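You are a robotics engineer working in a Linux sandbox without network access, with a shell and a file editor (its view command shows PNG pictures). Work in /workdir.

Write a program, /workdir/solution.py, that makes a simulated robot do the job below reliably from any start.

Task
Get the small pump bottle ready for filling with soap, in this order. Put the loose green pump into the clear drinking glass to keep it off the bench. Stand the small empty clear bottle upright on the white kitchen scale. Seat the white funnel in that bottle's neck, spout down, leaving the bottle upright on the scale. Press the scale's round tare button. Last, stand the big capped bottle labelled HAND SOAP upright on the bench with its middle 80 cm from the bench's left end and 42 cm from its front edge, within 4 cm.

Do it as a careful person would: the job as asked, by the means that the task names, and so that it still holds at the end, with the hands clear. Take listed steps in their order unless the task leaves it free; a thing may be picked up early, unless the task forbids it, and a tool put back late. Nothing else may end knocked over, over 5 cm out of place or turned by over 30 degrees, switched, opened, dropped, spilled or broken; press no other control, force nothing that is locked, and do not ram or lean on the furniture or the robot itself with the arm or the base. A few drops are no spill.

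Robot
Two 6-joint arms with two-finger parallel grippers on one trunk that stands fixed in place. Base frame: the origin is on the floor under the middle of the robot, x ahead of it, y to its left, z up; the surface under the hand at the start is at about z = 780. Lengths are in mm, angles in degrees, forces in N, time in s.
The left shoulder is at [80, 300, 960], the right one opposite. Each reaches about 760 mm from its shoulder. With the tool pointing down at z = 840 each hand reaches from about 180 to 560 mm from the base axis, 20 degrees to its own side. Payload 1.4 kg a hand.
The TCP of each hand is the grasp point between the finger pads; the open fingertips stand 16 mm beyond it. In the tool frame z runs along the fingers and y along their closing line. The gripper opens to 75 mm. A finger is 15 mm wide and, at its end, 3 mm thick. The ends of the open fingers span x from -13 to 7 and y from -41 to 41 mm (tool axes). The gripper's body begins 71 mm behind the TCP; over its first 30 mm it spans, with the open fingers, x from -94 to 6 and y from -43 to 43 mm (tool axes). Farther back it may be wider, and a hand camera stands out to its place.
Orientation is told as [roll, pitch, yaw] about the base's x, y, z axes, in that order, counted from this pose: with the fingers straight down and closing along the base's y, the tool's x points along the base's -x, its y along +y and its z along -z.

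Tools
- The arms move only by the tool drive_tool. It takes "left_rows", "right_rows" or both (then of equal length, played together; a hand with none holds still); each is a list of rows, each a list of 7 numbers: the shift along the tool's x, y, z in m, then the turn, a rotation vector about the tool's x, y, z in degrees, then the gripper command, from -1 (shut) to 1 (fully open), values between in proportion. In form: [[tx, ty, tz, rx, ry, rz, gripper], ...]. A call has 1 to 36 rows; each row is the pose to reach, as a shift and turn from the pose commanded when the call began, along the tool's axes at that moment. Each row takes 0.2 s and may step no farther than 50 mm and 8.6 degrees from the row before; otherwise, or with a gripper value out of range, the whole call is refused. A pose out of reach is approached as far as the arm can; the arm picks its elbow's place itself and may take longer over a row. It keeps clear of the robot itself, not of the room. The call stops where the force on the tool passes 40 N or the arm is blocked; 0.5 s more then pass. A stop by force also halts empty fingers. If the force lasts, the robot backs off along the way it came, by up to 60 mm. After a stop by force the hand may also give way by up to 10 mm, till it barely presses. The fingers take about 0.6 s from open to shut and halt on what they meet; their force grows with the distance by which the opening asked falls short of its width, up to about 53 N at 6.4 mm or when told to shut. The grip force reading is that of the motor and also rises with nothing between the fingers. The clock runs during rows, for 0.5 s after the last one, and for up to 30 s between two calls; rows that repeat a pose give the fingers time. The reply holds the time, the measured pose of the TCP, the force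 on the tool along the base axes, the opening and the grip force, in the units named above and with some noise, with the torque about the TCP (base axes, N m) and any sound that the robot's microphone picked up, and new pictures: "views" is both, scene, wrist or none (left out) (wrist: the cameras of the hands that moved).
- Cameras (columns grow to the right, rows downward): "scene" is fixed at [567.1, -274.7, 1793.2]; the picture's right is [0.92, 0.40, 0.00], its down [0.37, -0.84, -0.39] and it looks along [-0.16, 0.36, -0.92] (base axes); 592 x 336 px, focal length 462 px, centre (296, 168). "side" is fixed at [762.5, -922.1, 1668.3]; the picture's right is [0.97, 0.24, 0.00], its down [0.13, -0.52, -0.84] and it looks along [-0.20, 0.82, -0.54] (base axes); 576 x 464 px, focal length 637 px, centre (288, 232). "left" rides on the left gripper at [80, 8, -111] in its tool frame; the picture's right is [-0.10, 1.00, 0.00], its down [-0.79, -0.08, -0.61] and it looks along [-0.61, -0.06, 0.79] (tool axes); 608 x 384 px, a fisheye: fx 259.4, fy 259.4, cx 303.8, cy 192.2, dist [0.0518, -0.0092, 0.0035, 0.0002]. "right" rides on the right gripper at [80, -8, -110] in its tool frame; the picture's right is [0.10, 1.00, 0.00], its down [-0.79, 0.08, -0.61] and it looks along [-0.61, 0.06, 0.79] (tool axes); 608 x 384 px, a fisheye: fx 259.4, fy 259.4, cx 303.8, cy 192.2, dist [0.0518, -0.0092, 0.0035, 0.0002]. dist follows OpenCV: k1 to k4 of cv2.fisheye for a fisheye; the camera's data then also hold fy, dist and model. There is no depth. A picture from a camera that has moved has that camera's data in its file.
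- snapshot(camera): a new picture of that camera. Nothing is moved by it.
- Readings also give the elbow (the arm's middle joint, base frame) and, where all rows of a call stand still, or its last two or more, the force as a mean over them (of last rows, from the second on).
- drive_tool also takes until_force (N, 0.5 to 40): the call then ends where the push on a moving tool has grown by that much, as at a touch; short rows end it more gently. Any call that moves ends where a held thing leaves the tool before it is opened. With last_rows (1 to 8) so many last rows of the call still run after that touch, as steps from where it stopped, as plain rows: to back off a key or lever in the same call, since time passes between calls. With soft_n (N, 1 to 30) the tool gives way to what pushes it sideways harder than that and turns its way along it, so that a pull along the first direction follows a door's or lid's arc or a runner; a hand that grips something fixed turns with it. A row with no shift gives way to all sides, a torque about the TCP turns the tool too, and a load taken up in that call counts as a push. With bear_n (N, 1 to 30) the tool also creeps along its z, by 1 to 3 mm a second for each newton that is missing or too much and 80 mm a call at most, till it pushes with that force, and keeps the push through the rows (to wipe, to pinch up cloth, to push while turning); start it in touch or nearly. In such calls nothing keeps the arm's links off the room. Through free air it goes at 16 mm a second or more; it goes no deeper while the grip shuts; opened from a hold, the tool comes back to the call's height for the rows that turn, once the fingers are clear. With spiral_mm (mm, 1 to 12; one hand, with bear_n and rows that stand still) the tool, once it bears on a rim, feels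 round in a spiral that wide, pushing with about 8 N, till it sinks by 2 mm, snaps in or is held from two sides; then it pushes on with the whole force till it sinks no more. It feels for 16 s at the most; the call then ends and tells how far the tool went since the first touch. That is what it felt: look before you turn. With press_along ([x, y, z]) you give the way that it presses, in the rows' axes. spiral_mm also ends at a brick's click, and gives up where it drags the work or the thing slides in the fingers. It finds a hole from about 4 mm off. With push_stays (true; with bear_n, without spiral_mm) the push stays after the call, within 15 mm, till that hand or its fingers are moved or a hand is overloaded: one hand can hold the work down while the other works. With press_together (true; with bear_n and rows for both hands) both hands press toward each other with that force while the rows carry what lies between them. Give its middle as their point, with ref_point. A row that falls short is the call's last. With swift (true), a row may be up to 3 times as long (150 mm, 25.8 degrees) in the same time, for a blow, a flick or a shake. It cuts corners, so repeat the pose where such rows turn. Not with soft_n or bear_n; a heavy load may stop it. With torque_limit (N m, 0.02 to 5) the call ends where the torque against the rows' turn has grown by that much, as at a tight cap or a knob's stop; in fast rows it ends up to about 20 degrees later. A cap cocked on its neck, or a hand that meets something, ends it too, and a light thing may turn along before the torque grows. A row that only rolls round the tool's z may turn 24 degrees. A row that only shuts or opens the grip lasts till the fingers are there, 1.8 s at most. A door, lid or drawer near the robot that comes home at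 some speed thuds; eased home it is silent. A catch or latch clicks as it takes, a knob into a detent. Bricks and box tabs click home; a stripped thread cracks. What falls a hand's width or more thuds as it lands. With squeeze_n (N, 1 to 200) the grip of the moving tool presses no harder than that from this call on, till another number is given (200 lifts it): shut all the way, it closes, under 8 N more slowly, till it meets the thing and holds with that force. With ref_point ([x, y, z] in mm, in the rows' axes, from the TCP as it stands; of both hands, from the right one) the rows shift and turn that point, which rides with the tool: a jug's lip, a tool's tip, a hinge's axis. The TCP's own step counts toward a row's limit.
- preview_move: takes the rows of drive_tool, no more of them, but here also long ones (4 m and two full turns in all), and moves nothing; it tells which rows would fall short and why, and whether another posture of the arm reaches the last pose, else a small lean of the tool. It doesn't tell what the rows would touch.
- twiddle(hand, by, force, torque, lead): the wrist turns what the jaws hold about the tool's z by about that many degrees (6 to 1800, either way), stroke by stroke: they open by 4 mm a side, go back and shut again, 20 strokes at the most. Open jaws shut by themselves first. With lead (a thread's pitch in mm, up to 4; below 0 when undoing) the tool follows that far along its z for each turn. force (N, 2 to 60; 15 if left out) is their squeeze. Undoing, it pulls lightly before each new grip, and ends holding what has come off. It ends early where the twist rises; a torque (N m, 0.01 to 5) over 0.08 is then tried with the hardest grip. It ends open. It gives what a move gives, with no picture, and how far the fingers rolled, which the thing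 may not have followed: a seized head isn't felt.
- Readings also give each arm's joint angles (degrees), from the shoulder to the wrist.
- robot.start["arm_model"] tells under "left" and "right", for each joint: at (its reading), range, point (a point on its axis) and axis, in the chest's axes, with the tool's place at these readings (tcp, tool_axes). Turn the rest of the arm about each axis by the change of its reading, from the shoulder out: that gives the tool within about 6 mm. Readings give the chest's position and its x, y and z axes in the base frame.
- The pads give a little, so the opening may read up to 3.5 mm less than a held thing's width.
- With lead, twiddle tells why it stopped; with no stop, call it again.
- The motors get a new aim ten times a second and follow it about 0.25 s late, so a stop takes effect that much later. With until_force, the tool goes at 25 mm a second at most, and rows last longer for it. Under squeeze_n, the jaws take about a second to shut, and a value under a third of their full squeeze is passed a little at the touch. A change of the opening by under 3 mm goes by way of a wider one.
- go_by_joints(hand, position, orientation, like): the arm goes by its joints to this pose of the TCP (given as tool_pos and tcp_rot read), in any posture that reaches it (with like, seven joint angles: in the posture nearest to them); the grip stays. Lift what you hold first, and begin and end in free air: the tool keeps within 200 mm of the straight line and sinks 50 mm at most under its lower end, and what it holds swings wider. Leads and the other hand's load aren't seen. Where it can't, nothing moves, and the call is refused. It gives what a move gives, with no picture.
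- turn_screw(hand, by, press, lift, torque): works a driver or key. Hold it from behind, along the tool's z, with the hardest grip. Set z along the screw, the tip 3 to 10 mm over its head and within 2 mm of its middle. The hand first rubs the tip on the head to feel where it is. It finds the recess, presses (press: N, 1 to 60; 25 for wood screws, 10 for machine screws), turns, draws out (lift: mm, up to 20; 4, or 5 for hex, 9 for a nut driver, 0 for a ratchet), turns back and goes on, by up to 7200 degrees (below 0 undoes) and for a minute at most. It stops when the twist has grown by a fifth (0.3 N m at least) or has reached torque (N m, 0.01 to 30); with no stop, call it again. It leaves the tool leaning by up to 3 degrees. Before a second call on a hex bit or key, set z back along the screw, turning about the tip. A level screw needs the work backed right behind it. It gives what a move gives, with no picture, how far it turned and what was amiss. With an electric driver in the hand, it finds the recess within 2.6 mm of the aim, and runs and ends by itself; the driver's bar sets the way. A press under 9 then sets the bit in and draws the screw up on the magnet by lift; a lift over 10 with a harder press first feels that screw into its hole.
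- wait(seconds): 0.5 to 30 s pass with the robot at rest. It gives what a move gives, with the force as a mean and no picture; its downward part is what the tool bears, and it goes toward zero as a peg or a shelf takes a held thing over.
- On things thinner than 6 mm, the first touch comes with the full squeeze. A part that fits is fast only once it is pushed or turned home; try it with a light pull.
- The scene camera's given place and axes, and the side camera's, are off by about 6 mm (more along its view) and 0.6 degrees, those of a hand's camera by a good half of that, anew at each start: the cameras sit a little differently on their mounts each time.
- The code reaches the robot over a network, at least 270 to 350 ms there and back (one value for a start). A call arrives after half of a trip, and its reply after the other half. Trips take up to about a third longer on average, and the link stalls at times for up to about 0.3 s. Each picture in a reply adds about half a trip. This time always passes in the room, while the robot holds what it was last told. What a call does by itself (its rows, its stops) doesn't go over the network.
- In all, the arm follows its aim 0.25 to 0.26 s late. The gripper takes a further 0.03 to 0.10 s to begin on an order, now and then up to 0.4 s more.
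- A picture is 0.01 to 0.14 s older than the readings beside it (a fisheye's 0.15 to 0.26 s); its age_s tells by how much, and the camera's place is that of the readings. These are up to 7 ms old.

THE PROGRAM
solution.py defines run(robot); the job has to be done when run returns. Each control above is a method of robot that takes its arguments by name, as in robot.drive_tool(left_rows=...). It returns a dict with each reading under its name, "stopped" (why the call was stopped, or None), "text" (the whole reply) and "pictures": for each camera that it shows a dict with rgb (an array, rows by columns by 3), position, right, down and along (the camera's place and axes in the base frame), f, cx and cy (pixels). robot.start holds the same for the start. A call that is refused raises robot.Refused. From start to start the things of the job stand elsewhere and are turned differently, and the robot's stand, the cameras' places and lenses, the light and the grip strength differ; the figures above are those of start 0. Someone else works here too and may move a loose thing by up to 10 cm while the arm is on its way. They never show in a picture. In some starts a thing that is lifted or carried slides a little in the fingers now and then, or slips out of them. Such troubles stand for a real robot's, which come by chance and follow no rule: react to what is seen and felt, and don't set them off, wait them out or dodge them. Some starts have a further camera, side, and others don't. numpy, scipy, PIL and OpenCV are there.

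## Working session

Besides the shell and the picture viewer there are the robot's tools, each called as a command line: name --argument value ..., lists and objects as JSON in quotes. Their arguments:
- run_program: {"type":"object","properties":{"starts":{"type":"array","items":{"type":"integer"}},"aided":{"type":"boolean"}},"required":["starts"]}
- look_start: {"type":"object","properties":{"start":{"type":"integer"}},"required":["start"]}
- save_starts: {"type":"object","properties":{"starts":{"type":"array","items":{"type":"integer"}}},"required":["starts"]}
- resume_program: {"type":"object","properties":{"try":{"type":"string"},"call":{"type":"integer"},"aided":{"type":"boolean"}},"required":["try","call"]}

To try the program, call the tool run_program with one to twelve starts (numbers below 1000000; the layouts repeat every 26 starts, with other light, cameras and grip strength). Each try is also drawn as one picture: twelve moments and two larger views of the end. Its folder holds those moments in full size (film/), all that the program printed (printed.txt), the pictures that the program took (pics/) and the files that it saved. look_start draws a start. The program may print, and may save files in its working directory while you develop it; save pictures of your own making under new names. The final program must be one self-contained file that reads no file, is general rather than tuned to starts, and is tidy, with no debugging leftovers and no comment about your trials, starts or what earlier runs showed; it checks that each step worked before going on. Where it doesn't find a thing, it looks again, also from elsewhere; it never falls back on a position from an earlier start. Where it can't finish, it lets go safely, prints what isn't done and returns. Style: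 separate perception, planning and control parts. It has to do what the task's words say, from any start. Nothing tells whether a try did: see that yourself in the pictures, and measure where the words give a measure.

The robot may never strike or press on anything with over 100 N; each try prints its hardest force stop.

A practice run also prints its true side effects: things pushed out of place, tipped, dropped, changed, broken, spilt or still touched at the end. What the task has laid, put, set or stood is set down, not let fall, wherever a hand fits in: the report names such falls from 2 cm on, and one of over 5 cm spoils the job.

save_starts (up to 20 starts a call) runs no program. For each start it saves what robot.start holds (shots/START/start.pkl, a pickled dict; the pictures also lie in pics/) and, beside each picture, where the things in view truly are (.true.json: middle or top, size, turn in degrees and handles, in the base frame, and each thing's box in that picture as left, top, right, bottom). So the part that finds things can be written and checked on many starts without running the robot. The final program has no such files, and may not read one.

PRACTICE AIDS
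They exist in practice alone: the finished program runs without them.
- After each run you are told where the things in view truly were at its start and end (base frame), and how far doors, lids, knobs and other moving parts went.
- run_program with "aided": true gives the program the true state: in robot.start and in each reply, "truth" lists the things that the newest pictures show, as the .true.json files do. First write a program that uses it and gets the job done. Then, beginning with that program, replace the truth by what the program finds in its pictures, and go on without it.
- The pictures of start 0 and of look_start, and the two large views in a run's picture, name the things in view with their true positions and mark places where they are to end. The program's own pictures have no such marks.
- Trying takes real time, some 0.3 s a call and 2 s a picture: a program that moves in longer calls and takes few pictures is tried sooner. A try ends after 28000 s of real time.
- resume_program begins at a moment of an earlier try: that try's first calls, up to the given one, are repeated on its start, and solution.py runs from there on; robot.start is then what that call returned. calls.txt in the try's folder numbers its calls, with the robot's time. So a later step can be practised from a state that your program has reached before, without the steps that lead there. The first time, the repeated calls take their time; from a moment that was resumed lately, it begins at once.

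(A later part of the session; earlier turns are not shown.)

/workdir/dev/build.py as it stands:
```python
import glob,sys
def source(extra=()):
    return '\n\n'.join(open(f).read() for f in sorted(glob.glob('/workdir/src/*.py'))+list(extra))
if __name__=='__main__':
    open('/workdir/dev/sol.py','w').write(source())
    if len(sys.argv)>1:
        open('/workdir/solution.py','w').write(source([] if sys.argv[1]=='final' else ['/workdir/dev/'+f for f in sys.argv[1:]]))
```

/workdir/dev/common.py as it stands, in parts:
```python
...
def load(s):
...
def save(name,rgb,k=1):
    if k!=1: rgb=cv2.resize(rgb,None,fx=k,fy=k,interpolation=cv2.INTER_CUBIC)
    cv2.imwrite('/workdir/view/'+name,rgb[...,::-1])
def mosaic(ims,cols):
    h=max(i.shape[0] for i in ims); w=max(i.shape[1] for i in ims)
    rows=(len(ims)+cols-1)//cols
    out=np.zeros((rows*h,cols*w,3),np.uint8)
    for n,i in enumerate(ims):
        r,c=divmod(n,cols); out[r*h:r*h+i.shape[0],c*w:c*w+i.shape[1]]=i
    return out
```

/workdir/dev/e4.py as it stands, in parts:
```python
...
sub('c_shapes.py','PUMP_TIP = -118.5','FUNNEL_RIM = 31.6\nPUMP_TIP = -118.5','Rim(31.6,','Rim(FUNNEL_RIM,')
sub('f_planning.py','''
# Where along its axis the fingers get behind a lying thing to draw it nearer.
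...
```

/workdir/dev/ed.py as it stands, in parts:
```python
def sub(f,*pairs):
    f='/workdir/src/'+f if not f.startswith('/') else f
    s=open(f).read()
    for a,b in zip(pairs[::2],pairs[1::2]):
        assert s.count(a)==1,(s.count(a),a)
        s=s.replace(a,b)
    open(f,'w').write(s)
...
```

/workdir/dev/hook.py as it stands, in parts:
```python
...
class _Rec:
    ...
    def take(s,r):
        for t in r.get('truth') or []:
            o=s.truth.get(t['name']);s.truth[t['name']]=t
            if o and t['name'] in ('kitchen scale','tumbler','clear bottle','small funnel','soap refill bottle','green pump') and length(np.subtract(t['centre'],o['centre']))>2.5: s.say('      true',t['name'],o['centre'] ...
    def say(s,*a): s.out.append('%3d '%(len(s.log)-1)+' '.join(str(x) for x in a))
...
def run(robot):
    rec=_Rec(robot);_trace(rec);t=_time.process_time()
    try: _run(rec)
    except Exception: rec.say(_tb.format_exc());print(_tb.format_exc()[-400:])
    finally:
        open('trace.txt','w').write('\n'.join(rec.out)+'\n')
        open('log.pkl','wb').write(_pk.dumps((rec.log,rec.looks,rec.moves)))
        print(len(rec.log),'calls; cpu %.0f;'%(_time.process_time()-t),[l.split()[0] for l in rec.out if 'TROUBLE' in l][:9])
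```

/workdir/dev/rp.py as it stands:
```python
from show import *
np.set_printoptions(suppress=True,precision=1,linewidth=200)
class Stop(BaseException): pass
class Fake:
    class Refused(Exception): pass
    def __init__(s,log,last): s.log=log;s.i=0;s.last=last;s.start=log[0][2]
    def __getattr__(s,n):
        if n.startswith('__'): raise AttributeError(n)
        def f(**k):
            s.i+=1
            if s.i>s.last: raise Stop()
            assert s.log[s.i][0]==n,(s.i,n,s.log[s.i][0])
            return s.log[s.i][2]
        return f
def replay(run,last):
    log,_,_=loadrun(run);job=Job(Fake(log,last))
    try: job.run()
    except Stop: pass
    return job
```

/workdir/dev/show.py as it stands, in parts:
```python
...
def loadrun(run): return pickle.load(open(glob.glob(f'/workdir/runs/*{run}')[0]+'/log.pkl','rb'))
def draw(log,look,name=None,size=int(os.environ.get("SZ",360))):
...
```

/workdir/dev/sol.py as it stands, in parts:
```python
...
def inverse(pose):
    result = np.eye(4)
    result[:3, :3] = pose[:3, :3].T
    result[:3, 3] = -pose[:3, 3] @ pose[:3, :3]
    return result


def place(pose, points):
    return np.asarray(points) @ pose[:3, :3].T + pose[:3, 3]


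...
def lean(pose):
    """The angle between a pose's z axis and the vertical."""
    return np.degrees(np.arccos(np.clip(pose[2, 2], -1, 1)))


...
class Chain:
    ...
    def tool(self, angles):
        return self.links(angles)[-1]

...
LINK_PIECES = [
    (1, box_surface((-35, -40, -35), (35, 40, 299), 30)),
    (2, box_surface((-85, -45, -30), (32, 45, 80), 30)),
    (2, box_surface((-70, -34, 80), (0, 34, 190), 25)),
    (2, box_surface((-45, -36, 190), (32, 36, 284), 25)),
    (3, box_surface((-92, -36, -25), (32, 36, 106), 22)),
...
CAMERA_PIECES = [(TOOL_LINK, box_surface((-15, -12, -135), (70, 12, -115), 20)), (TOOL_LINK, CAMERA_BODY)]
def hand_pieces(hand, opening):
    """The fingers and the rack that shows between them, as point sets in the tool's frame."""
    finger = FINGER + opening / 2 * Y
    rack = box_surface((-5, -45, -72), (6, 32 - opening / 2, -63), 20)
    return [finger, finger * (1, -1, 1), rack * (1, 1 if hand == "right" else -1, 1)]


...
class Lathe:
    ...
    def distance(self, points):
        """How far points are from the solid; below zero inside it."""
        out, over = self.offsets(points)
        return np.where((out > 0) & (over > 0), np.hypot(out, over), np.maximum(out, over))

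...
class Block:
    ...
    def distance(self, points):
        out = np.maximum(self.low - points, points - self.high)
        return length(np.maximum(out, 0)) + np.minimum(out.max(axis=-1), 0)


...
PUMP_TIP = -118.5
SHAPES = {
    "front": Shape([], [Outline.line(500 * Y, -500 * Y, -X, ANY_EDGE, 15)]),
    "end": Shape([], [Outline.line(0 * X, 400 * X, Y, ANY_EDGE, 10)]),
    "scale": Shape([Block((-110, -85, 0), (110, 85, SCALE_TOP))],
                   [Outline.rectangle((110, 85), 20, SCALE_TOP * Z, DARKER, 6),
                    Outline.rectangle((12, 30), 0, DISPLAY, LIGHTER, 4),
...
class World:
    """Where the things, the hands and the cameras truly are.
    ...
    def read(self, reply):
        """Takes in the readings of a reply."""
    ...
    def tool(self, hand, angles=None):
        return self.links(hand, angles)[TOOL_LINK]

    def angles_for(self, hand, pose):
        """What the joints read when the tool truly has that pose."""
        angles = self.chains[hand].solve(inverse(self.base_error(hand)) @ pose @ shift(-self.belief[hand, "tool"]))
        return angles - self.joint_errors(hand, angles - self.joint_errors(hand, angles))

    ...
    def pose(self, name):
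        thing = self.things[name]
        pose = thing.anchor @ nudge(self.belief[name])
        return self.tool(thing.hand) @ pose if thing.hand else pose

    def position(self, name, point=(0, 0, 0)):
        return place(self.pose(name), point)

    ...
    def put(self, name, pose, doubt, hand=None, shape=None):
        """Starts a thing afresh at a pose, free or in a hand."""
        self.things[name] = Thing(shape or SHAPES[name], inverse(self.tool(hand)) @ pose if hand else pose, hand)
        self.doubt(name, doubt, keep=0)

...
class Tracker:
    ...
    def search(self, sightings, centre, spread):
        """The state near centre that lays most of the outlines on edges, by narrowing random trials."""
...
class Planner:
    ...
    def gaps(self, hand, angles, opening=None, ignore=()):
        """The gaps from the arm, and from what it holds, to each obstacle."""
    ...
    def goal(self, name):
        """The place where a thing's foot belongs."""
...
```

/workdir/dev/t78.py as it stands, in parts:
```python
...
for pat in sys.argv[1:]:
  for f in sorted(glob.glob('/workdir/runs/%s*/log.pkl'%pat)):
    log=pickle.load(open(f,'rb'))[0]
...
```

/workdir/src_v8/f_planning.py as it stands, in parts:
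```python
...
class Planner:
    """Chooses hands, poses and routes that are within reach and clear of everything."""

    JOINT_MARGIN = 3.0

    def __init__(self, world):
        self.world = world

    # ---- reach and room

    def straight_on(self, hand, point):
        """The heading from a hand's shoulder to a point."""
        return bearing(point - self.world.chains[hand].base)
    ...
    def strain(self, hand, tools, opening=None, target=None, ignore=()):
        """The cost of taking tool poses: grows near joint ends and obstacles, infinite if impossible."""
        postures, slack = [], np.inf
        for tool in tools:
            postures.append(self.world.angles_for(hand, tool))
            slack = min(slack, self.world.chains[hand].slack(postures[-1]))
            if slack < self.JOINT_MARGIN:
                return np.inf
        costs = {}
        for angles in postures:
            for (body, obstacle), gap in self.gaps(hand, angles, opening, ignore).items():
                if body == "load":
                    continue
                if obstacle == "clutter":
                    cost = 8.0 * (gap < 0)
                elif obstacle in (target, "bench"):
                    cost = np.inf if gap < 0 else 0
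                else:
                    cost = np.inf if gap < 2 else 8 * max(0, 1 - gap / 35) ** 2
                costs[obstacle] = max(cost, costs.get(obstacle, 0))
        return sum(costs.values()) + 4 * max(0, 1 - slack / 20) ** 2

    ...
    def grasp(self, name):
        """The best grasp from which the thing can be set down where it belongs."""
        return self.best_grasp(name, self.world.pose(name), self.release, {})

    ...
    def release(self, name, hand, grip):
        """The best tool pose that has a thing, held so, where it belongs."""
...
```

```bash
cd /workdir/dev; export OMP_NUM_THREADS=1; cat > t80.py <<'E'
from rp import *
log,looks,moves=loadrun('034_start120')
ims=[draw(log,l) for l in looks if l[0] in(44,)][:2]
ims=[cv2.resize(i,None,fx=1.5,fy=1.5,interpolation=cv2.INTER_CUBIC) for i in ims]
save('a.png',mosaic(ims,2))
job=replay('034_start120',44);w=job.world;p=job.planner
print(w.angles['right'],{k:round(v) for k,v in p.gaps('right',w.angles['right']).items() if v<40})
print(w.pose('pump'),lean(w.pose('pump')),w.position('pump',PUMP_TIP*Z),p.goal('pump'),w.tool('right'))
for i in (41,42,44,45,54): print([t for t in log[i][2].get('truth',[]) if t['name'] in('green pump','tumbler','green pump head')])
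E
python t80.py
```

```text
[  4.6  29.2 120.3   9.  -82.7 110.2] {('arm', 'glass'): 7, ('load', 'bench'): 28, ('load', 'glass'): -34}
[[  0.9  -0.4  -0.  357.1]
 [  0.4   0.9   0.3 -95.7]
 [ -0.1  -0.3   1.  920.4]
 [  0.    0.    0.    1. ]] 17.62712301715505 [ 360.1 -131.5  807.5] [ 356.8 -115.7  795.3] [[  -0.     1.    -0.   356.6]
 [   0.1    0.     1.  -103. ]
 [   1.     0.    -0.1  925. ]
 [   0.     0.     0.     1. ]]
[{'name': 'green pump', 'centre': [353.0, -120.0, 905.0], 'size': [29.0, 28.0, 129.0], 'yaw': 90.0, 'tilt': 24, 'foot_top_z': [840.0, 970.0]}, {'name': 'tumbler', 'centre': [353.0, -118.0, 826.0], 'size': [80.0, 78.0, 92.0], 'yaw': 173.0, 'tilt': 0, 'foot_top_z': [780.0, 872.0]}, {'name': 'green pump head', 'centre': [356.0, -83.0, 982.0], 'handles': [[351.0, -82.0, 989.0]], 'moves': 'slides', 'axis': [0.01, -0.41, -0.91], 'now': -0.0, 'shut_open': [0.0, 11.0]}]
[{'name': 'green pump', 'centre': [354.0, -119.0, 873.0], 'size': [29.0, 28.0, 129.0], 'yaw': 90.0, 'tilt': 22, 'foot_top_z': [807.0, 938.0]}, {'name': 'tumbler', 'centre': [353.0, -117.0, 826.0], 'size': [80.0, 78.0, 92.0], 'yaw': 173.0, 'tilt': 0, 'foot_top_z': [780.0, 872.0]}, {'name': 'green pump head', 'centre': [357.0, -86.0, 951.0], 'handles': [[351.0, -85.0, 958.0]], 'moves': 'slides', 'axis': [0.02, -0.38, -0.93], 'now': -0.0, 'shut_open': [0.0, 11.0]}]
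[{'name': 'green pump', 'centre': [354.0, -119.0, 873.0], 'size': [29.0, 28.0, 129.0], 'yaw': 90.0, 'tilt': 22, 'foot_top_z': [807.0, 938.0]}, {'name': 'tumbler', 'centre': [353.0, -117.0, 826.0], 'size': [80.0, 78.0, 92.0], 'yaw': 173.0, 'tilt': 0, 'foot_top_z': [780.0, 872.0]}, {'name': 'green pump head', 'centre': [356.0, -86.0, 951.0], 'handles': [[351.0, -85.0, 958.0]], 'moves': 'slides', 'axis': [0.02, -0.38, -0.93], 'now': -0.0, 'shut_open': [0.0, 11.0]}]
[{'name': 'green pump', 'centre': [355.0, -119.0, 873.0], 'size': [29.0, 28.0, 129.0], 'yaw': 90.0, 'tilt': 22, 'foot_top_z': [807.0, 938.0]}, {'name': 'tumbler', 'centre': [354.0, -116.0, 826.0], 'size': [80.0, 78.0, 92.0], 'yaw': 173.0, 'tilt': 0, 'foot_top_z': [780.0, 872.0]}, {'name': 'green pump head', 'centre': [357.0, -86.0, 951.0], 'handles': [[352.0, -85.0, 958.0]], 'moves': 'slides', 'axis': [0.02, -0.37, -0.93], 'now': -0.0, 'shut_open': [0.0, 11.0]}]
[{'name': 'green pump', 'centre': [357.0, -117.0, 947.0], 'size': [29.0, 28.0, 129.0], 'yaw': 90.0, 'tilt': 25, 'foot_top_z': [882.0, 1012.0]}, {'name': 'tumbler', 'centre': [355.0, -115.0, 826.0], 'size': [80.0, 78.0, 92.0], 'yaw': 174.0, 'tilt': 0, 'foot_top_z': [780.0, 872.0]}, {'name': 'green pump head', 'centre': [358.0, -80.0, 1023.0], 'handles': [[353.0, -79.0, 1030.0]], 'moves': 'slides', 'axis': [0.04, -0.41, -0.91], 'now': -0.0, 'shut_open': [0.0, 11.0]}]
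```

View /workdir/view/a.png

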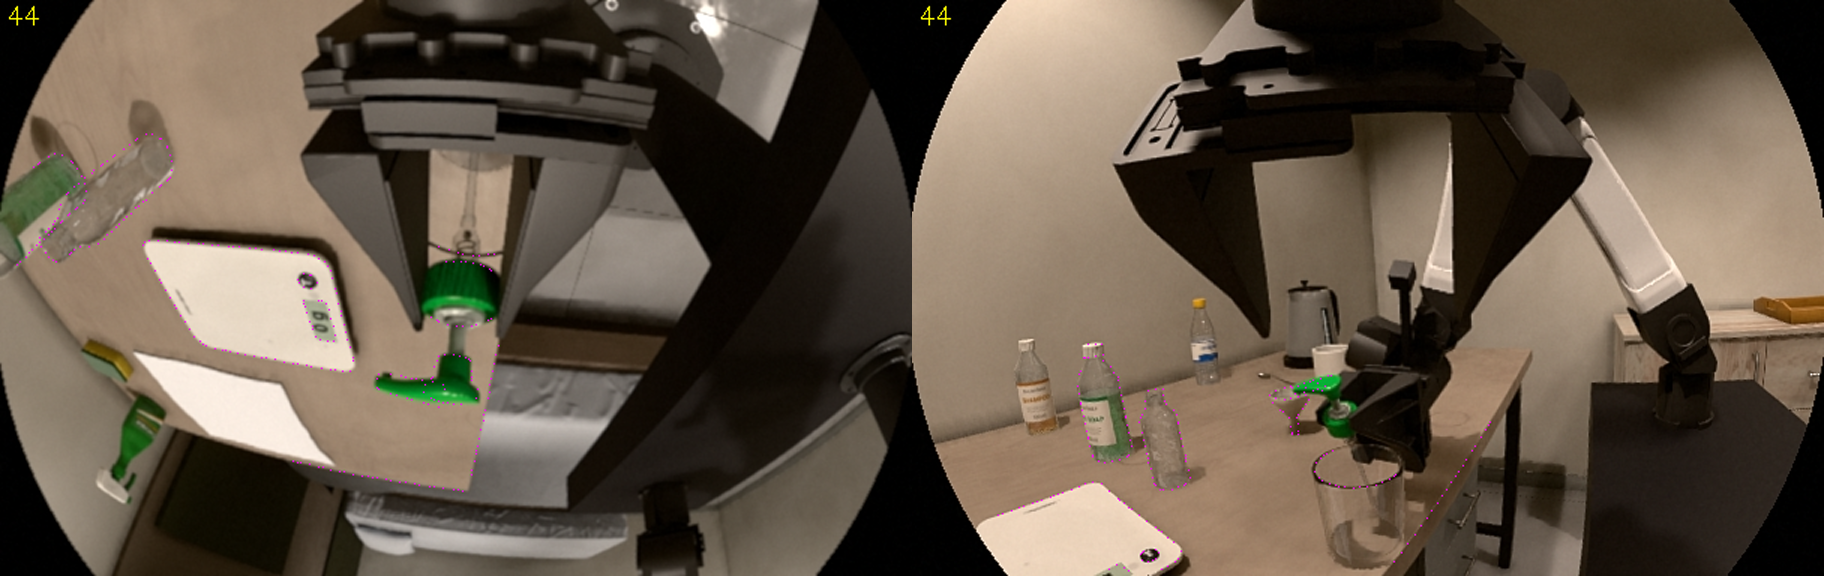

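```bash
cd /workdir/dev; export OMP_NUM_THREADS=1; cat > t81.py <<'E'
from show import *
import re
out=[]
for pat in sys.argv[1:]:
  for f in sorted(glob.glob('/workdir/runs/%s*/log.pkl'%pat)):
    log,looks,moves=pickle.load(open(f,'rb'))
    t=open(f.replace('log.pkl','trace.txt')).read()
    m=re.search(r'(\d+) LET_GO (\w+)',t);i,h=int(m[1]),m[2]
    if '034_start120' in f: i=44
    l=[l for l in looks if l[0]<=i][-1];tool=l[6][h];g=inverse(l[3]['glass'])@tool
    d=lambda p:SHAPES['glass'].distance(place(g,p)).min()
    out.append((round(d(np.vstack(hand_pieces(h,27.7)))),round(d(np.vstack([p for _,p in CAMERA_PIECES+LINK_PIECES[-1:]]))),'up' if tool[2,0]>0 else 'dn',round(lean(l[3]['pump'])),f.split('/')[3][9:]))
print(' | '.join(' '.join(map(str,o)) for o in sorted(out)))
E
python t81.py 027 029 030 031 033 034
```

```text
6 28 up 28 42 | 7 29 up 19 120 | 7 30 up 30 68 | 8 30 up 30 114 | 8 31 up 30 62 | 8 52 dn 30 53 | 9 52 dn 30 79 | 9 53 dn 32 81 | 10 33 up 30 88 | 10 53 dn 30 105 | 10 53 dn 32 61 | 10 54 dn 31 56 | 10 66 dn 30 48 | 11 52 dn 29 122 | 11 52 dn 31 55 | 11 55 dn 30 70 | 11 55 dn 30 76 | 11 55 dn 30 89 | 11 55 dn 31 111 | 11 55 dn 31 113 | 11 55 dn 31 51 | 11 57 dn 30 59 | 11 66 dn 31 57 | 11 67 dn 30 72 | 12 40 dn 47 49 | 12 45 dn 30 52 | 12 55 dn 30 102 | 12 55 dn 30 33 | 12 55 dn 30 39 | 12 55 dn 31 82 | 12 56 dn 30 110 | 12 56 dn 30 121 | 12 56 dn 30 69 | 12 56 dn 31 85 | 12 66 dn 30 123 | 13 42 dn 23 78 | 13 54 dn 31 107 | 13 56 dn 30 108 | 13 56 dn 30 65 | 13 56 dn 30 86 | 13 56 dn 31 87 | 13 57 dn 29 103 | 13 57 dn 30 50 | 13 58 dn 30 84 | 13 58 dn 31 103 | 13 60 dn 30 71 | 14 42 dn 47 73 | 14 44 dn 50 47 | 14 52 dn 30 79 | 14 54 dn 31 107 | 14 55 dn 29 83 | 14 56 dn 30 115 | 14 56 dn 30 119 | 14 57 dn 30 60 | 14 57 dn 30 63 | 14 81 dn 21 116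 | 14 82 dn 21 109 | 14 83 dn 30 74 | 15 43 dn 25 104 | 15 43 dn 52 106 | 15 44 dn 21 118 | 15 46 dn 30 66 | 15 50 dn 31 58 | 15 52 dn 30 77 | 15 53 dn 30 77 | 16 44 dn 23 54 | 16 47 dn 30 75 | 16 57 dn 30 112 | 17 51 dn 33 80 | 17 57 dn 30 67 | 17 58 dn 30 117 | 17 92 dn 30 64
```

```bash
cd /workdir/dev; export OMP_NUM_THREADS=1; python - <<'E'
from ed import *
sub('f_planning.py','''                    cost = np.inf if gap < 0 else 0
''','''                    cost = np.inf if gap < (self.RIM_MARGIN if obstacle == "glass" else 0) else 0
''','''    JOINT_MARGIN = 3.0
''','''    JOINT_MARGIN, RIM_MARGIN = 3.0, 7.0
''')
E
python build.py; cat > t82.py <<'E'
from rp import *
for pat in sys.argv[1:]:
  for f in sorted(glob.glob('/workdir/runs/%s*/log.pkl'%pat)):
    log,looks,moves=pickle.load(open(f,'rb'))
    import re
    i=int(re.search(r'(\d+) BRING pump',open(f.replace('log.pkl','trace.txt')).read())[1])
    l=[l for l in looks if l[0]<=i][-1]
    w=World(log[0][2]);w.read(log[2][2]);p=Planner(w)
    for n,P in l[3].items(): w.put(n,P,[1]*6)
    res=[]
    for m in (0,7):
        Planner.RIM_MARGIN=m;g=p.grasp('pump')
        if not g: res.append('none');continue
        r=p.release('pump',g.hand,inverse(g.tool)@g.thing)
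        gap=p.gaps(g.hand,w.angles_for(g.hand,r.tool),50)['arm','glass']
        res.append(f"{g.hand[0]} {g.cost:.1f} {'up' if r.tool[2,0]>0 else 'dn'} s{lean(r.thing):.0f} g{gap:.0f}")
    print(f.split('/')[3][9:],res[0],'' if res[0]==res[1] else '=> '+res[1],end=' | ',flush=True)
E
(python t82.py 027 029 031 > /tmp/a.txt &  python t82.py 030 033 034 > /tmp/b.txt; wait); cat /tmp/a.txt /tmp/b.txt
```

```text
33 r 0.1 dn s30 g13  | 42 r 2.6 up s30 g10  | 47 l 1.0 dn s30 g14  | 48 r 1.5 dn s30 g12  | 49 l 1.5 dn s30 g15  | 50 r 0.1 dn s30 g12  | 51 l 0.6 dn s30 g13  | 52 l 1.4 dn s30 g15  | 53 r 0.9 dn s30 g13  | 54 l 1.4 dn s30 g14  | 55 r 1.5 dn s30 g13  | 56 r 0.3 dn s30 g12  | 57 r 0.9 dn s30 g15  | 58 r 0.0 dn s30 g13  | 59 r 0.0 dn s30 g13  | 60 r 0.2 dn s30 g13  | 61 r 0.5 dn s30 g13  | 62 r 2.2 up s30 g11  | 63 r 0.3 dn s30 g13  | 64 r 1.8 dn s30 g16  | 65 r 0.0 dn s30 g13  | 66 l 1.4 dn s30 g15  | 67 l 1.7 dn s30 g14  | 68 r 2.7 up s30 g8  | 39 r 0.1 dn s30 g13  | 77 l 0.6 dn s30 g13  | 79 r 0.9 dn s30 g13  | 81 r 1.5 dn s30 g13  | 82 r 0.5 dn s30 g13  | 83 r 0.9 dn s30 g13  | 84 r 0.0 dn s30 g13  | 85 r 0.0 dn s30 g12  | 86 r 0.0 dn s30 g13  | 87 r 0.5 dn s30 g13  | 88 r 2.2 up s30 g8  | 89 r 0.3 dn s30 g13  | 69 r 0.7 dn s30 g13  | 70 r 0.6 dn s30 g13  | 71 r 3.7 dn s30 g14  | 72 r 0.7 dn s30 g14  | 73 l 1.0 dn s30 g14  | 74 r 1.7 dn s30 g15  | 75 l 1.6 dn s30 g15  | 76 r 0.1 dn s30 g13  | 77 l 0.6 dn s30 g13  | 78 l 1.3 dn s30 g14  | 79 r 0.9 dn s30 g13  | 80 l 1.6 dn s30 g15  | 102 r 0.1 dn s30 g13  | 103 l 0.7 dn s30 g13  | 104 l 1.4 dn s30 g15  | 105 r 0.9 dn s30 g13  | 106 l 1.5 dn s30 g15  | 107 r 1.5 dn s30 g13  | 108 r 0.3 dn s30 g13  | 109 r 0.9 dn s30 g15  | 110 r 0.0 dn s30 g13  | 111 r 0.1 dn s30 g13  | 112 r 0.2 dn s30 g13  | 113 r 0.5 dn s30 g13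  | 103 l 0.7 dn s30 g13  | 107 r 1.5 dn s30 g13  | 114 r 2.2 up s30 g9  | 115 r 0.3 dn s30 g13  | 116 r 2.7 dn s30 g14  | 117 r 0.0 dn s30 g13  | 118 l 1.3 dn s30 g15  | 119 l 2.1 dn s30 g14  | 120 r 2.9 up s30 g12  | 121 r 0.6 dn s30 g13  | 122 r 0.6 dn s30 g13  | 123 r 5.2 dn s30 g14  | 
```

```bash
cd /workdir/dev; export OMP_NUM_THREADS=1; for r in 027_start42 029_start68 034_start114 029_start62 031_start88; do echo $r; grep -B12 -m1 LET_GO ../runs/$r/trace.txt | grep " move \|tumbler" | tail -2 | sed 's/  */ /g'; done; python build.py hook.py
```

```text
027_start42
 37 move right t 107.5 [347.6 -89. 907.7] err [-0.8 -0.4 2. ] F [-0.3 -1.2 4. ] w 27.5
029_start68
 32 move right t 89.0 [ 372.1 -136. 900.8] err [0.9 0.3 0.8] F [-1.4 0.4 2.9] w 27.7
034_start114
 35 move right t 102.1 [ 249.4 -182.8 903.3] err [-0.3 0.5 0.3] F [ 0.9 -1.8 0.3] w 27.7
029_start62
 34 move right t 93.1 [ 248.4 -184.7 903.2] err [ 0.2 -0.1 -0.7] F [0.1 1.7 1.4] w 27.7
031_start88
 35 move right t 101.0 [ 248. -185.8 904.3] err [-0.1 -0.6 0.3] F [0.1 0.2 2.6] w 27.5
```

run_program --starts '[120,124,125,126,127,128,129,130,131,132,133,134]' --aided true

```text
start 120: the program ran to its end; ended at 360 s after 146 calls; force stops 0; side effects: none; picture: runs/035_start120/film.png
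truly, at the start (base frame, mm): green pump middle [520.0, -185.0, 794.0], turned 0.0 degrees; tumbler middle [353.0, -118.0, 826.0], turned 173.0 degrees; clear bottle middle [631.0, -86.0, 844.0], turned 38.0 degrees; kitchen scale pan top [598.0, 80.0, 798.0], turned -90.0 degrees; small funnel middle [598.0, -301.0, 816.0], turned 44.0 degrees; kitchen scale tare button middle [494.0, 25.0, 799.0], slid to -0.0 (shut 0.0, open 2.0); soap refill bottle middle [793.0, -72.0, 868.0], turned -164.0 degrees; bench top [830.0, -200.0, 780.0], turned -90.0 degrees; green pump head middle [515.0, -270.0, 792.0], slid to -0.0 (shut 0.0, open 11.0); kitchen scale middle [580.0, 80.0, 789.0], turned -90.0 degrees; mug middle [670.0, -540.0, 827.0], turned -115.0 degrees; face cloth middle [751.0, 399.0, 783.0], its own corners [[588.0, 549.0, 783.0], [601.0, 247.0, 783.0], [905.0, 255.0, 783.0], [891.0, 557.0, 783.0]], 100% lying open
truly, at the end (base frame, mm): green pump middle [358.0, -109.0, 844.0], turned 166.0 degrees; tumbler middle [353.0, -118.0, 826.0], turned 173.0 degrees; clear bottle middle [596.0, 79.0, 862.0], turned 50.0 degrees; kitchen scale pan top [598.0, 80.0, 798.0], turned -90.0 degrees; small funnel middle [596.0, 80.0, 930.0], turned 84.0 degrees; kitchen scale tare button middle [494.0, 25.0, 799.0], slid to -0.0 (shut 0.0, open 2.0); soap refill bottle middle [742.0, -192.0, 868.0], turned -142.0 degrees; bench top [830.0, -200.0, 780.0], turned -90.0 degrees
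truly, parts that move: kitchen scale tare button slides from 0 (shut) to 2 (open) mm: -0 at the start, -0 to 2 on the way, -0 at the end; green pump head slides from 0 (shut) to 11 (open) mm: -0 at the start, -0 to -0 on the way, -0 at the end
147 calls; cpu 47; []

start 124: the program ran to its end; ended at 321 s after 135 calls; force stops 0; side effects: none; picture: runs/035_start124/film.png
truly, at the start (base frame, mm): green pump middle [520.0, -185.0, 794.0], turned 0.0 degrees; tumbler middle [411.0, -175.0, 826.0], turned -1.0 degrees; clear bottle middle [637.0, -79.0, 844.0], turned -76.0 degrees; kitchen scale pan top [598.0, 80.0, 798.0], turned -90.0 degrees; small funnel middle [614.0, -197.0, 816.0], turned 120.0 degrees; kitchen scale tare button middle [494.0, 25.0, 799.0], slid to -0.0 (shut 0.0, open 2.0); soap refill bottle middle [794.0, -78.0, 868.0], turned 62.0 degrees; bench top [830.0, -200.0, 780.0], turned -90.0 degrees; green pump head middle [515.0, -270.0, 792.0], slid to -0.0 (shut 0.0, open 11.0); kitchen scale middle [580.0, 80.0, 789.0], turned -90.0 degrees; mug middle [670.0, -540.0, 827.0], turned -115.0 degrees; face cloth middle [751.0, 399.0, 783.0], its own corners [[588.0, 549.0, 783.0], [601.0, 247.0, 783.0], [905.0, 255.0, 783.0], [891.0, 557.0, 783.0]], 100% lying open
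truly, at the end (base frame, mm): green pump middle [418.0, -174.0, 844.0], turned 53.0 degrees; tumbler middle [411.0, -175.0, 826.0], turned -1.0 degrees; clear bottle middle [602.0, 83.0, 862.0], turned -32.0 degrees; kitchen scale pan top [598.0, 80.0, 798.0], turned -90.0 degrees; small funnel middle [602.0, 83.0, 930.0], turned 114.0 degrees; kitchen scale tare button middle [494.0, 25.0, 799.0], slid to -0.0 (shut 0.0, open 2.0); soap refill bottle middle [739.0, -194.0, 868.0], turned 55.0 degrees; bench top [830.0, -200.0, 780.0], turned -90.0 degrees
truly, parts that move: kitchen scale tare button slides from 0 (shut) to 2 (open) mm: -0 at the start, -0 to 2 on the way, -0 at the end; green pump head slides from 0 (shut) to 11 (open) mm: -0 at the start, -0 to -0 on the way, -0 at the end
136 calls; cpu 40; []

start 125: the program ran to its end; ended at 336 s after 137 calls; force stops 0; side effects: none; picture: runs/035_start125/film.png
truly, at the start (base frame, mm): green pump middle [463.0, 201.0, 794.0], turned 45.0 degrees; tumbler middle [293.0, 143.0, 826.0], turned 146.0 degrees; clear bottle middle [485.0, 385.0, 844.0], turned 37.0 degrees; kitchen scale pan top [331.0, 444.0, 798.0], turned -45.0 degrees; small funnel middle [564.0, 308.0, 816.0], turned 96.0 degrees; kitchen scale tare button middle [296.0, 332.0, 799.0], slid to -0.0 (shut 0.0, open 2.0); soap refill bottle middle [598.0, 482.0, 868.0], turned 91.0 degrees; bench top [693.0, 410.0, 780.0], turned -45.0 degrees; kitchen scale middle [318.0, 431.0, 789.0], turned -45.0 degrees; green pump head middle [520.0, 138.0, 792.0], slid to -0.0 (shut 0.0, open 11.0); refill bottle cap middle [598.0, 482.0, 950.0], turned 91.0 degrees
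truly, at the end (base frame, mm): green pump middle [291.0, 135.0, 844.0], turned -37.0 degrees; tumbler middle [293.0, 143.0, 826.0], turned 146.0 degrees; clear bottle middle [328.0, 442.0, 862.0], turned 80.0 degrees; kitchen scale pan top [331.0, 444.0, 798.0], turned -45.0 degrees; small funnel middle [328.0, 442.0, 930.0], turned 121.0 degrees; kitchen scale tare button middle [296.0, 332.0, 799.0], slid to -0.0 (shut 0.0, open 2.0); soap refill bottle middle [613.0, 363.0, 868.0], turned 79.0 degrees; bench top [693.0, 410.0, 780.0], turned -45.0 degrees; kitchen scale middle [318.0, 431.0, 789.0], turned -45.0 degrees; face cloth middle [213.0, 778.0, 783.0], its own corners [[-8.0, 768.0, 783.0], [215.0, 564.0, 783.0], [424.0, 785.0, 783.0], [201.0, 989.0, 783.0]], 100% lying open
truly, parts that move: kitchen scale tare button slides from 0 (shut) to 2 (open) mm: -0 at the start, -0 to 2 on the way, -0 at the end; green pump head slides from 0 (shut) to 11 (open) mm: -0 at the start, -0 to -0 on the way, -0 at the end
138 calls; cpu 54; []

start 126: the program ran to its end; ended at 344 s after 149 calls; force stops 0; side effects: none; picture: runs/035_start126/film.png
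truly, at the start (base frame, mm): green pump middle [420.0, -85.0, 794.0], turned 0.0 degrees; tumbler middle [423.0, 36.0, 826.0], turned 174.0 degrees; clear bottle middle [539.0, 15.0, 844.0], turned -175.0 degrees; kitchen scale pan top [498.0, 180.0, 798.0], turned -90.0 degrees; small funnel middle [623.0, -211.0, 816.0], turned -107.0 degrees; kitchen scale tare button middle [394.0, 125.0, 799.0], slid to -0.0 (shut 0.0, open 2.0); soap refill bottle middle [690.0, 33.0, 868.0], turned -153.0 degrees; bench top [730.0, -100.0, 780.0], turned -90.0 degrees; green pump head middle [415.0, -170.0, 792.0], slid to -0.0 (shut 0.0, open 11.0); kitchen scale middle [480.0, 180.0, 789.0], turned -90.0 degrees; mug middle [570.0, -440.0, 827.0], turned -115.0 degrees; mug middle [550.0, -590.0, 827.0], turned -75.0 degrees; face cloth middle [651.0, 499.0, 783.0], its own corners [[488.0, 649.0, 783.0], [501.0, 347.0, 783.0], [805.0, 355.0, 783.0], [791.0, 657.0, 783.0]], 100% lying open; refill bottle cap middle [690.0, 33.0, 950.0], turned -153.0 degrees; teaspoon middle [760.0, -430.0, 787.0], turned -6.0 degrees
truly, at the end (base frame, mm): green pump middle [429.0, 39.0, 844.0], turned 59.0 degrees; tumbler middle [423.0, 36.0, 826.0], turned 174.0 degrees; clear bottle middle [492.0, 180.0, 862.0], turned -175.0 degrees; kitchen scale pan top [498.0, 180.0, 798.0], turned -90.0 degrees; small funnel middle [492.0, 180.0, 930.0], turned -69.0 degrees; kitchen scale tare button middle [394.0, 125.0, 799.0], slid to -0.0 (shut 0.0, open 2.0); soap refill bottle middle [643.0, -92.0, 868.0], turned -161.0 degrees; bench top [730.0, -100.0, 780.0], turned -90.0 degrees
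truly, parts that move: kitchen scale tare button slides from 0 (shut) to 2 (open) mm: -0 at the start, -0 to 1.8 on the way, -0 at the end; green pump head slides from 0 (shut) to 11 (open) mm: -0 at the start, -0 to -0 on the way, -0 at the end
150 calls; cpu 48; []

start 127: the program ran to its end; ended at 302 s after 131 calls; force stops 0; side effects: none; picture: runs/035_start127/film.png
truly, at the start (base frame, mm): green pump middle [470.0, 65.0, 794.0], turned 0.0 degrees; tumbler middle [321.0, 157.0, 826.0], turned 142.0 degrees; clear bottle middle [597.0, 179.0, 844.0], turned -117.0 degrees; kitchen scale pan top [548.0, 330.0, 798.0], turned -90.0 degrees; small funnel middle [647.0, -41.0, 816.0], turned -50.0 degrees; kitchen scale tare button middle [444.0, 275.0, 799.0], slid to -0.0 (shut 0.0, open 2.0); soap refill bottle middle [765.0, 186.0, 868.0], turned -6.0 degrees; bench top [780.0, 50.0, 780.0], turned -90.0 degrees; kitchen scale middle [530.0, 330.0, 789.0], turned -90.0 degrees; mug middle [620.0, -290.0, 827.0], turned -115.0 degrees; mug middle [600.0, -440.0, 827.0], turned -75.0 degrees; green pump head middle [465.0, -20.0, 792.0], slid to -0.0 (shut 0.0, open 11.0); refill bottle cap middle [765.0, 186.0, 950.0], turned -6.0 degrees; night light middle [612.0, -616.0, 800.0], turned 110.0 degrees; teaspoon middle [810.0, -280.0, 787.0], turned -6.0 degrees
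truly, at the end (base frame, mm): green pump middle [323.0, 150.0, 844.0], turned -72.0 degrees; tumbler middle [321.0, 157.0, 826.0], turned 142.0 degrees; clear bottle middle [549.0, 332.0, 862.0], turned -100.0 degrees; kitchen scale pan top [548.0, 330.0, 798.0], turned -90.0 degrees; small funnel middle [549.0, 332.0, 930.0], turned -18.0 degrees; kitchen scale tare button middle [444.0, 275.0, 799.0], slid to -0.0 (shut 0.0, open 2.0); soap refill bottle middle [693.0, 51.0, 868.0], turned -20.0 degrees; bench top [780.0, 50.0, 780.0], turned -90.0 degrees
truly, parts that move: kitchen scale tare button slides from 0 (shut) to 2 (open) mm: -0 at the start, -0 to 2 on the way, -0 at the end; green pump head slides from 0 (shut) to 11 (open) mm: -0 at the start, -0 to -0 on the way, -0 at the end
132 calls; cpu 36; []

start 128: the program ran to its end; ended at 324 s after 138 calls; force stops 0; side effects: none; picture: runs/035_start128/film.png
truly, at the start (base frame, mm): green pump middle [470.0, -135.0, 794.0], turned 0.0 degrees; tumbler middle [390.0, -79.0, 826.0], turned -111.0 degrees; clear bottle middle [610.0, -40.0, 844.0], turned -45.0 degrees; kitchen scale pan top [548.0, 130.0, 798.0], turned -90.0 degrees; small funnel middle [614.0, -225.0, 816.0], turned 30.0 degrees; kitchen scale tare button middle [444.0, 75.0, 799.0], slid to -0.0 (shut 0.0, open 2.0); soap refill bottle middle [750.0, -49.0, 868.0], turned 70.0 degrees; bench top [780.0, -150.0, 780.0], turned -90.0 degrees; green pump head middle [465.0, -220.0, 792.0], slid to -0.0 (shut 0.0, open 11.0); kitchen scale middle [530.0, 130.0, 789.0], turned -90.0 degrees; mug middle [620.0, -490.0, 827.0], turned -115.0 degrees; face cloth middle [701.0, 449.0, 783.0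], its own corners [[538.0, 599.0, 783.0], [551.0, 297.0, 783.0], [855.0, 305.0, 783.0], [841.0, 607.0, 783.0]], 100% lying open; mug middle [600.0, -640.0, 827.0], turned -75.0 degrees; refill bottle cap middle [750.0, -49.0, 950.0], turned 70.0 degrees
truly, at the end (base frame, mm): green pump middle [398.0, -78.0, 844.0], turned 64.0 degrees; tumbler middle [390.0, -79.0, 826.0], turned -111.0 degrees; clear bottle middle [547.0, 132.0, 862.0], turned -32.0 degrees; kitchen scale pan top [548.0, 130.0, 798.0], turned -90.0 degrees; small funnel middle [547.0, 132.0, 930.0], turned 65.0 degrees; kitchen scale tare button middle [444.0, 75.0, 799.0], slid to -0.0 (shut 0.0, open 2.0); soap refill bottle middle [690.0, -150.0, 868.0], turned 64.0 degrees; bench top [780.0, -150.0, 780.0], turned -90.0 degrees
truly, parts that move: kitchen scale tare button slides from 0 (shut) to 2 (open) mm: -0 at the start, -0 to 2 on the way, -0 at the end; green pump head slides from 0 (shut) to 11 (open) mm: -0 at the start, -0 to -0 on the way, -0 at the end
139 calls; cpu 41; []

start 129: the program ran to its end; ended at 299 s after 136 calls; force stops 0; side effects: none; picture: runs/035_start129/film.png
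truly, at the start (base frame, mm): green pump middle [428.0, 307.0, 794.0], turned 45.0 degrees; tumbler middle [331.0, 253.0, 826.0], turned -58.0 degrees; clear bottle middle [456.0, 465.0, 844.0], turned 64.0 degrees; kitchen scale pan top [296.0, 550.0, 798.0], turned -45.0 degrees; small funnel middle [635.0, 287.0, 816.0], turned 95.0 degrees; kitchen scale tare button middle [261.0, 438.0, 799.0], slid to -0.0 (shut 0.0, open 2.0); soap refill bottle middle [568.0, 573.0, 868.0], turned 111.0 degrees; bench top [658.0, 516.0, 780.0], turned -45.0 degrees; green pump head middle [485.0, 244.0, 792.0], slid to -0.0 (shut 0.0, open 11.0); kitchen scale middle [283.0, 537.0, 789.0], turned -45.0 degrees; refill bottle cap middle [568.0, 573.0, 950.0], turned 111.0 degrees; mug middle [785.0, 163.0, 827.0], turned -70.0 degrees
truly, at the end (base frame, mm): green pump middle [337.0, 257.0, 844.0], turned 34.0 degrees; tumbler middle [331.0, 253.0, 826.0], turned -58.0 degrees; clear bottle middle [296.0, 553.0, 862.0], turned 119.0 degrees; kitchen scale pan top [296.0, 550.0, 798.0], turned -45.0 degrees; small funnel middle [296.0, 553.0, 930.0], turned 144.0 degrees; kitchen scale tare button middle [261.0, 438.0, 799.0], slid to -0.0 (shut 0.0, open 2.0); soap refill bottle middle [589.0, 458.0, 868.0], turned 97.0 degrees; bench top [658.0, 516.0, 780.0], turned -45.0 degrees; kitchen scale middle [283.0, 537.0, 789.0], turned -45.0 degrees; green pump head middle [384.0, 284.0, 909.0], slid to -0.0 (shut 0.0, open 11.0)
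truly, parts that move: kitchen scale tare button slides from 0 (shut) to 2 (open) mm: -0 at the start, -0 to 2 on the way, -0 at the end; green pump head slides from 0 (shut) to 11 (open) mm: -0 at the start, -0 to -0 on the way, -0 at the end
137 calls; cpu 38; []

start 130: the program ran to its end; ended at 397 s after 164 calls; force stops 0; side effects: none; picture: runs/035_start130/film.png
truly, at the start (base frame, mm): green pump middle [420.0, 15.0, 794.0], turned 0.0 degrees; tumbler middle [283.0, 107.0, 826.0], turned -18.0 degrees; clear bottle middle [546.0, 134.0, 844.0], turned 62.0 degrees; kitchen scale pan top [498.0, 280.0, 798.0], turned -90.0 degrees; small funnel middle [607.0, -4.0, 816.0], turned -61.0 degrees; kitchen scale tare button middle [394.0, 225.0, 799.0], slid to -0.0 (shut 0.0, open 2.0); soap refill bottle middle [701.0, 139.0, 868.0], turned -89.0 degrees; bench top [730.0, 0.0, 780.0], turned -90.0 degrees; kitchen scale middle [480.0, 280.0, 789.0], turned -90.0 degrees; mug middle [570.0, -340.0, 827.0], turned -115.0 degrees; mug middle [550.0, -490.0, 827.0], turned -75.0 degrees; green pump head middle [415.0, -70.0, 792.0], slid to -0.0 (shut 0.0, open 11.0); refill bottle cap middle [701.0, 139.0, 950.0], turned -89.0 degrees; teaspoon middle [760.0, -330.0, 787.0], turned -6.0 degrees; face cloth middle [651.0, 599.0, 783.0], its own corners [[488.0, 749.0, 783.0], [501.0, 447.0, 783.0], [805.0, 455.0, 783.0], [791.0, 757.0, 783.0]], 100% lying open; night light middle [562.0, -666.0, 800.0], turned 110.0 degrees
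truly, at the end (base frame, mm): green pump middle [285.0, 100.0, 844.0], turned -79.0 degrees; tumbler middle [283.0, 107.0, 826.0], turned -18.0 degrees; clear bottle middle [503.0, 280.0, 862.0], turned 78.0 degrees; kitchen scale pan top [498.0, 280.0, 798.0], turned -90.0 degrees; small funnel middle [503.0, 280.0, 930.0], turned 113.0 degrees; kitchen scale tare button middle [394.0, 225.0, 799.0], slid to -0.0 (shut 0.0, open 2.0); soap refill bottle middle [640.0, -2.0, 868.0], turned -103.0 degrees; bench top [730.0, 0.0, 780.0], turned -90.0 degrees
truly, parts that move: kitchen scale tare button slides from 0 (shut) to 2 (open) mm: -0 at the start, -0 to 2 on the way, -0 at the end; green pump head slides from 0 (shut) to 11 (open) mm: -0 at the start, -0 to -0 on the way, -0 at the end; kettle switch turns from 0 (shut) to 14 (open) degrees: 0 at the start, 0 to 0 on the way, 0 at the end
Trouble: the funnel is not where it was
165 calls; cpu 50; ['69']

start 131: the program ran to its end; ended at 342 s after 141 calls; force stops 0; side effects: none; picture: runs/035_start131/film.png
truly, at the start (base frame, mm): green pump middle [520.0, -185.0, 794.0], turned 0.0 degrees; tumbler middle [398.0, -40.0, 826.0], turned 173.0 degrees; clear bottle middle [659.0, -69.0, 844.0], turned 59.0 degrees; kitchen scale pan top [598.0, 80.0, 798.0], turned -90.0 degrees; small funnel middle [756.0, -225.0, 816.0], turned -72.0 degrees; kitchen scale tare button middle [494.0, 25.0, 799.0], slid to -0.0 (shut 0.0, open 2.0); soap refill bottle middle [791.0, -68.0, 868.0], turned 119.0 degrees; bench top [830.0, -200.0, 780.0], turned -90.0 degrees; green pump head middle [515.0, -270.0, 792.0], slid to -0.0 (shut 0.0, open 11.0); kitchen scale middle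 [580.0, 80.0, 789.0], turned -90.0 degrees; mug middle [670.0, -540.0, 827.0], turned -115.0 degrees; face cloth middle [751.0, 399.0, 783.0], its own corners [[588.0, 549.0, 783.0], [601.0, 247.0, 783.0], [905.0, 255.0, 783.0], [891.0, 557.0, 783.0]], 100% lying open
truly, at the end (base frame, mm): green pump middle [405.0, -38.0, 844.0], turned 69.0 degrees; tumbler middle [398.0, -40.0, 826.0], turned 173.0 degrees; clear bottle middle [599.0, 83.0, 862.0], turned 103.0 degrees; kitchen scale pan top [598.0, 80.0, 798.0], turned -90.0 degrees; small funnel middle [599.0, 83.0, 930.0], turned -12.0 degrees; kitchen scale tare button middle [494.0, 25.0, 799.0], slid to -0.0 (shut 0.0, open 2.0); soap refill bottle middle [744.0, -200.0, 868.0], turned 110.0 degrees; bench top [830.0, -200.0, 780.0], turned -90.0 degrees
truly, parts that move: kitchen scale tare button slides from 0 (shut) to 2 (open) mm: -0 at the start, -0 to 2 on the way, -0 at the end; green pump head slides from 0 (shut) to 11 (open) mm: -0 at the start, -0 to -0 on the way, -0 at the end
142 calls; cpu 45; []

start 132: the program ran to its end; ended at 308 s after 136 calls; force stops 0; side effects: none; picture: runs/035_start132/film.png
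truly, at the start (base frame, mm): green pump middle [420.0, 15.0, 794.0], turned 0.0 degrees; tumbler middle [303.0, 159.0, 826.0], turned -103.0 degrees; clear bottle middle [532.0, 119.0, 844.0], turned -146.0 degrees; kitchen scale pan top [498.0, 280.0, 798.0], turned -90.0 degrees; small funnel middle [618.0, -121.0, 816.0], turned -138.0 degrees; kitchen scale tare button middle [394.0, 225.0, 799.0], slid to -0.0 (shut 0.0, open 2.0); soap refill bottle middle [681.0, 105.0, 868.0], turned -118.0 degrees; bench top [730.0, 0.0, 780.0], turned -90.0 degrees; kitchen scale middle [480.0, 280.0, 789.0], turned -90.0 degrees; mug middle [570.0, -340.0, 827.0], turned -115.0 degrees; mug middle [550.0, -490.0, 827.0], turned -75.0 degrees; green pump head middle [415.0, -70.0, 792.0], slid to -0.0 (shut 0.0, open 11.0); refill bottle cap middle [681.0, 105.0, 950.0], turned -118.0 degrees; teaspoon middle [760.0, -330.0, 787.0], turned -6.0 degrees; face cloth middle [651.0, 599.0, 783.0], its own corners [[488.0, 749.0, 783.0], [501.0, 447.0, 783.0], [805.0, 455.0, 783.0], [791.0, 757.0, 783.0]], 100% lying open; night light middle [562.0, -666.0, 800.0], turned 110.0 degrees
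truly, at the end (base frame, mm): green pump middle [300.0, 151.0, 844.0], turned 0.0 degrees; tumbler middle [303.0, 159.0, 826.0], turned -103.0 degrees; clear bottle middle [499.0, 280.0, 862.0], turned -128.0 degrees; kitchen scale pan top [498.0, 280.0, 798.0], turned -90.0 degrees; small funnel middle [499.0, 280.0, 930.0], turned -104.0 degrees; kitchen scale tare button middle [394.0, 225.0, 799.0], slid to -0.0 (shut 0.0, open 2.0); soap refill bottle middle [643.0, -3.0, 868.0], turned -129.0 degrees; bench top [730.0, 0.0, 780.0], turned -90.0 degrees
truly, parts that move: kitchen scale tare button slides from 0 (shut) to 2 (open) mm: -0 at the start, -0 to 2 on the way, -0 at the end; green pump head slides from 0 (shut) to 11 (open) mm: -0 at the start, -0 to -0 on the way, -0 at the end; kettle switch turns from 0 (shut) to 14 (open) degrees: 0 at the start, 0 to 0 on the way, 0 at the end
137 calls; cpu 39; []

start 133: the program ran to its end; ended at 348 s after 150 calls; force stops 0; side effects: none; picture: runs/035_start133/film.png
truly, at the start (base frame, mm): green pump middle [470.0, -85.0, 794.0], turned 0.0 degrees; tumbler middle [340.0, 75.0, 826.0], turned 145.0 degrees; clear bottle middle [583.0, 17.0, 844.0], turned 38.0 degrees; kitchen scale pan top [548.0, 180.0, 798.0], turned -90.0 degrees; small funnel middle [581.0, -218.0, 816.0], turned 18.0 degrees; kitchen scale tare button middle [444.0, 125.0, 799.0], slid to -0.0 (shut 0.0, open 2.0); soap refill bottle middle [731.0, 14.0, 868.0], turned 58.0 degrees; bench top [780.0, -100.0, 780.0], turned -90.0 degrees; green pump head middle [465.0, -170.0, 792.0], slid to -0.0 (shut 0.0, open 11.0); kitchen scale middle [530.0, 180.0, 789.0], turned -90.0 degrees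; mug middle [620.0, -440.0, 827.0], turned -115.0 degrees; mug middle [600.0, -590.0, 827.0], turned -75.0 degrees; face cloth middle [701.0, 499.0, 783.0], its own corners [[538.0, 649.0, 783.0], [551.0, 347.0, 783.0], [855.0, 355.0, 783.0], [841.0, 657.0, 783.0]], 100% lying open; refill bottle cap middle [731.0, 14.0, 950.0], turned 58.0 degrees
truly, at the end (base frame, mm): green pump middle [345.0, 80.0, 844.0], turned 52.0 degrees; tumbler middle [340.0, 75.0, 826.0], turned 145.0 degrees; clear bottle middle [551.0, 179.0, 862.0], turned 82.0 degrees; kitchen scale pan top [548.0, 180.0, 798.0], turned -90.0 degrees; small funnel middle [551.0, 179.0, 930.0], turned 121.0 degrees; kitchen scale tare button middle [444.0, 125.0, 799.0], slid to -0.0 (shut 0.0, open 2.0); soap refill bottle middle [687.0, -96.0, 868.0], turned 51.0 degrees; bench top [780.0, -100.0, 780.0], turned -90.0 degrees
truly, parts that move: kitchen scale tare button slides from 0 (shut) to 2 (open) mm: -0 at the start, -0 to 2 on the way, -0 at the end; green pump head slides from 0 (shut) to 11 (open) mm: -0 at the start, -0 to -0 on the way, -0 at the end
Trouble: the funnel is not where it was
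151 calls; cpu 44; ['71']

start 134: the program ran to its end; ended at 321 s after 136 calls; force stops 0; side effects: none; picture: runs/035_start134/film.png
truly, at the start (base frame, mm): green pump middle [420.0, -185.0, 794.0], turned 0.0 degrees; tumbler middle [317.0, -100.0, 826.0], turned 98.0 degrees; clear bottle middle [565.0, -63.0, 844.0], turned -125.0 degrees; kitchen scale pan top [498.0, 80.0, 798.0], turned -90.0 degrees; small funnel middle [571.0, -225.0, 816.0], turned 84.0 degrees; kitchen scale tare button middle [394.0, 25.0, 799.0], slid to -0.0 (shut 0.0, open 2.0); soap refill bottle middle [714.0, -79.0, 868.0], turned -130.0 degrees; bench top [730.0, -200.0, 780.0], turned -90.0 degrees; green pump head middle [415.0, -270.0, 792.0], slid to -0.0 (shut 0.0, open 11.0); kitchen scale middle [480.0, 80.0, 789.0], turned -90.0 degrees; face cloth middle [651.0, 399.0, 783.0], its own corners [[488.0, 549.0, 783.0], [501.0, 247.0, 783.0], [805.0, 255.0, 783.0], [791.0, 557.0, 783.0]], 100% lying open; mug middle [570.0, -540.0, 827.0], turned -115.0 degrees; refill bottle cap middle [714.0, -79.0, 950.0], turned -130.0 degrees; mug middle [550.0, -690.0, 827.0], turned -75.0 degrees
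truly, at the end (base frame, mm): green pump middle [324.0, -97.0, 843.0], turned 129.0 degrees; tumbler middle [317.0, -100.0, 826.0], turned 98.0 degrees; clear bottle middle [501.0, 80.0, 862.0], turned -116.0 degrees; kitchen scale pan top [498.0, 80.0, 798.0], turned -90.0 degrees; small funnel middle [501.0, 80.0, 930.0], turned 116.0 degrees; kitchen scale tare button middle [394.0, 25.0, 799.0], slid to -0.0 (shut 0.0, open 2.0); soap refill bottle middle [642.0, -198.0, 868.0], turned -140.0 degrees; bench top [730.0, -200.0, 780.0], turned -90.0 degrees
truly, parts that move: kitchen scale tare button slides from 0 (shut) to 2 (open) mm: -0 at the start, -0 to 2 on the way, -0 at the end; green pump head slides from 0 (shut) to 11 (open) mm: -0 at the start, -0 to -0 on the way, -0 at the end
137 calls; cpu 42; []
```

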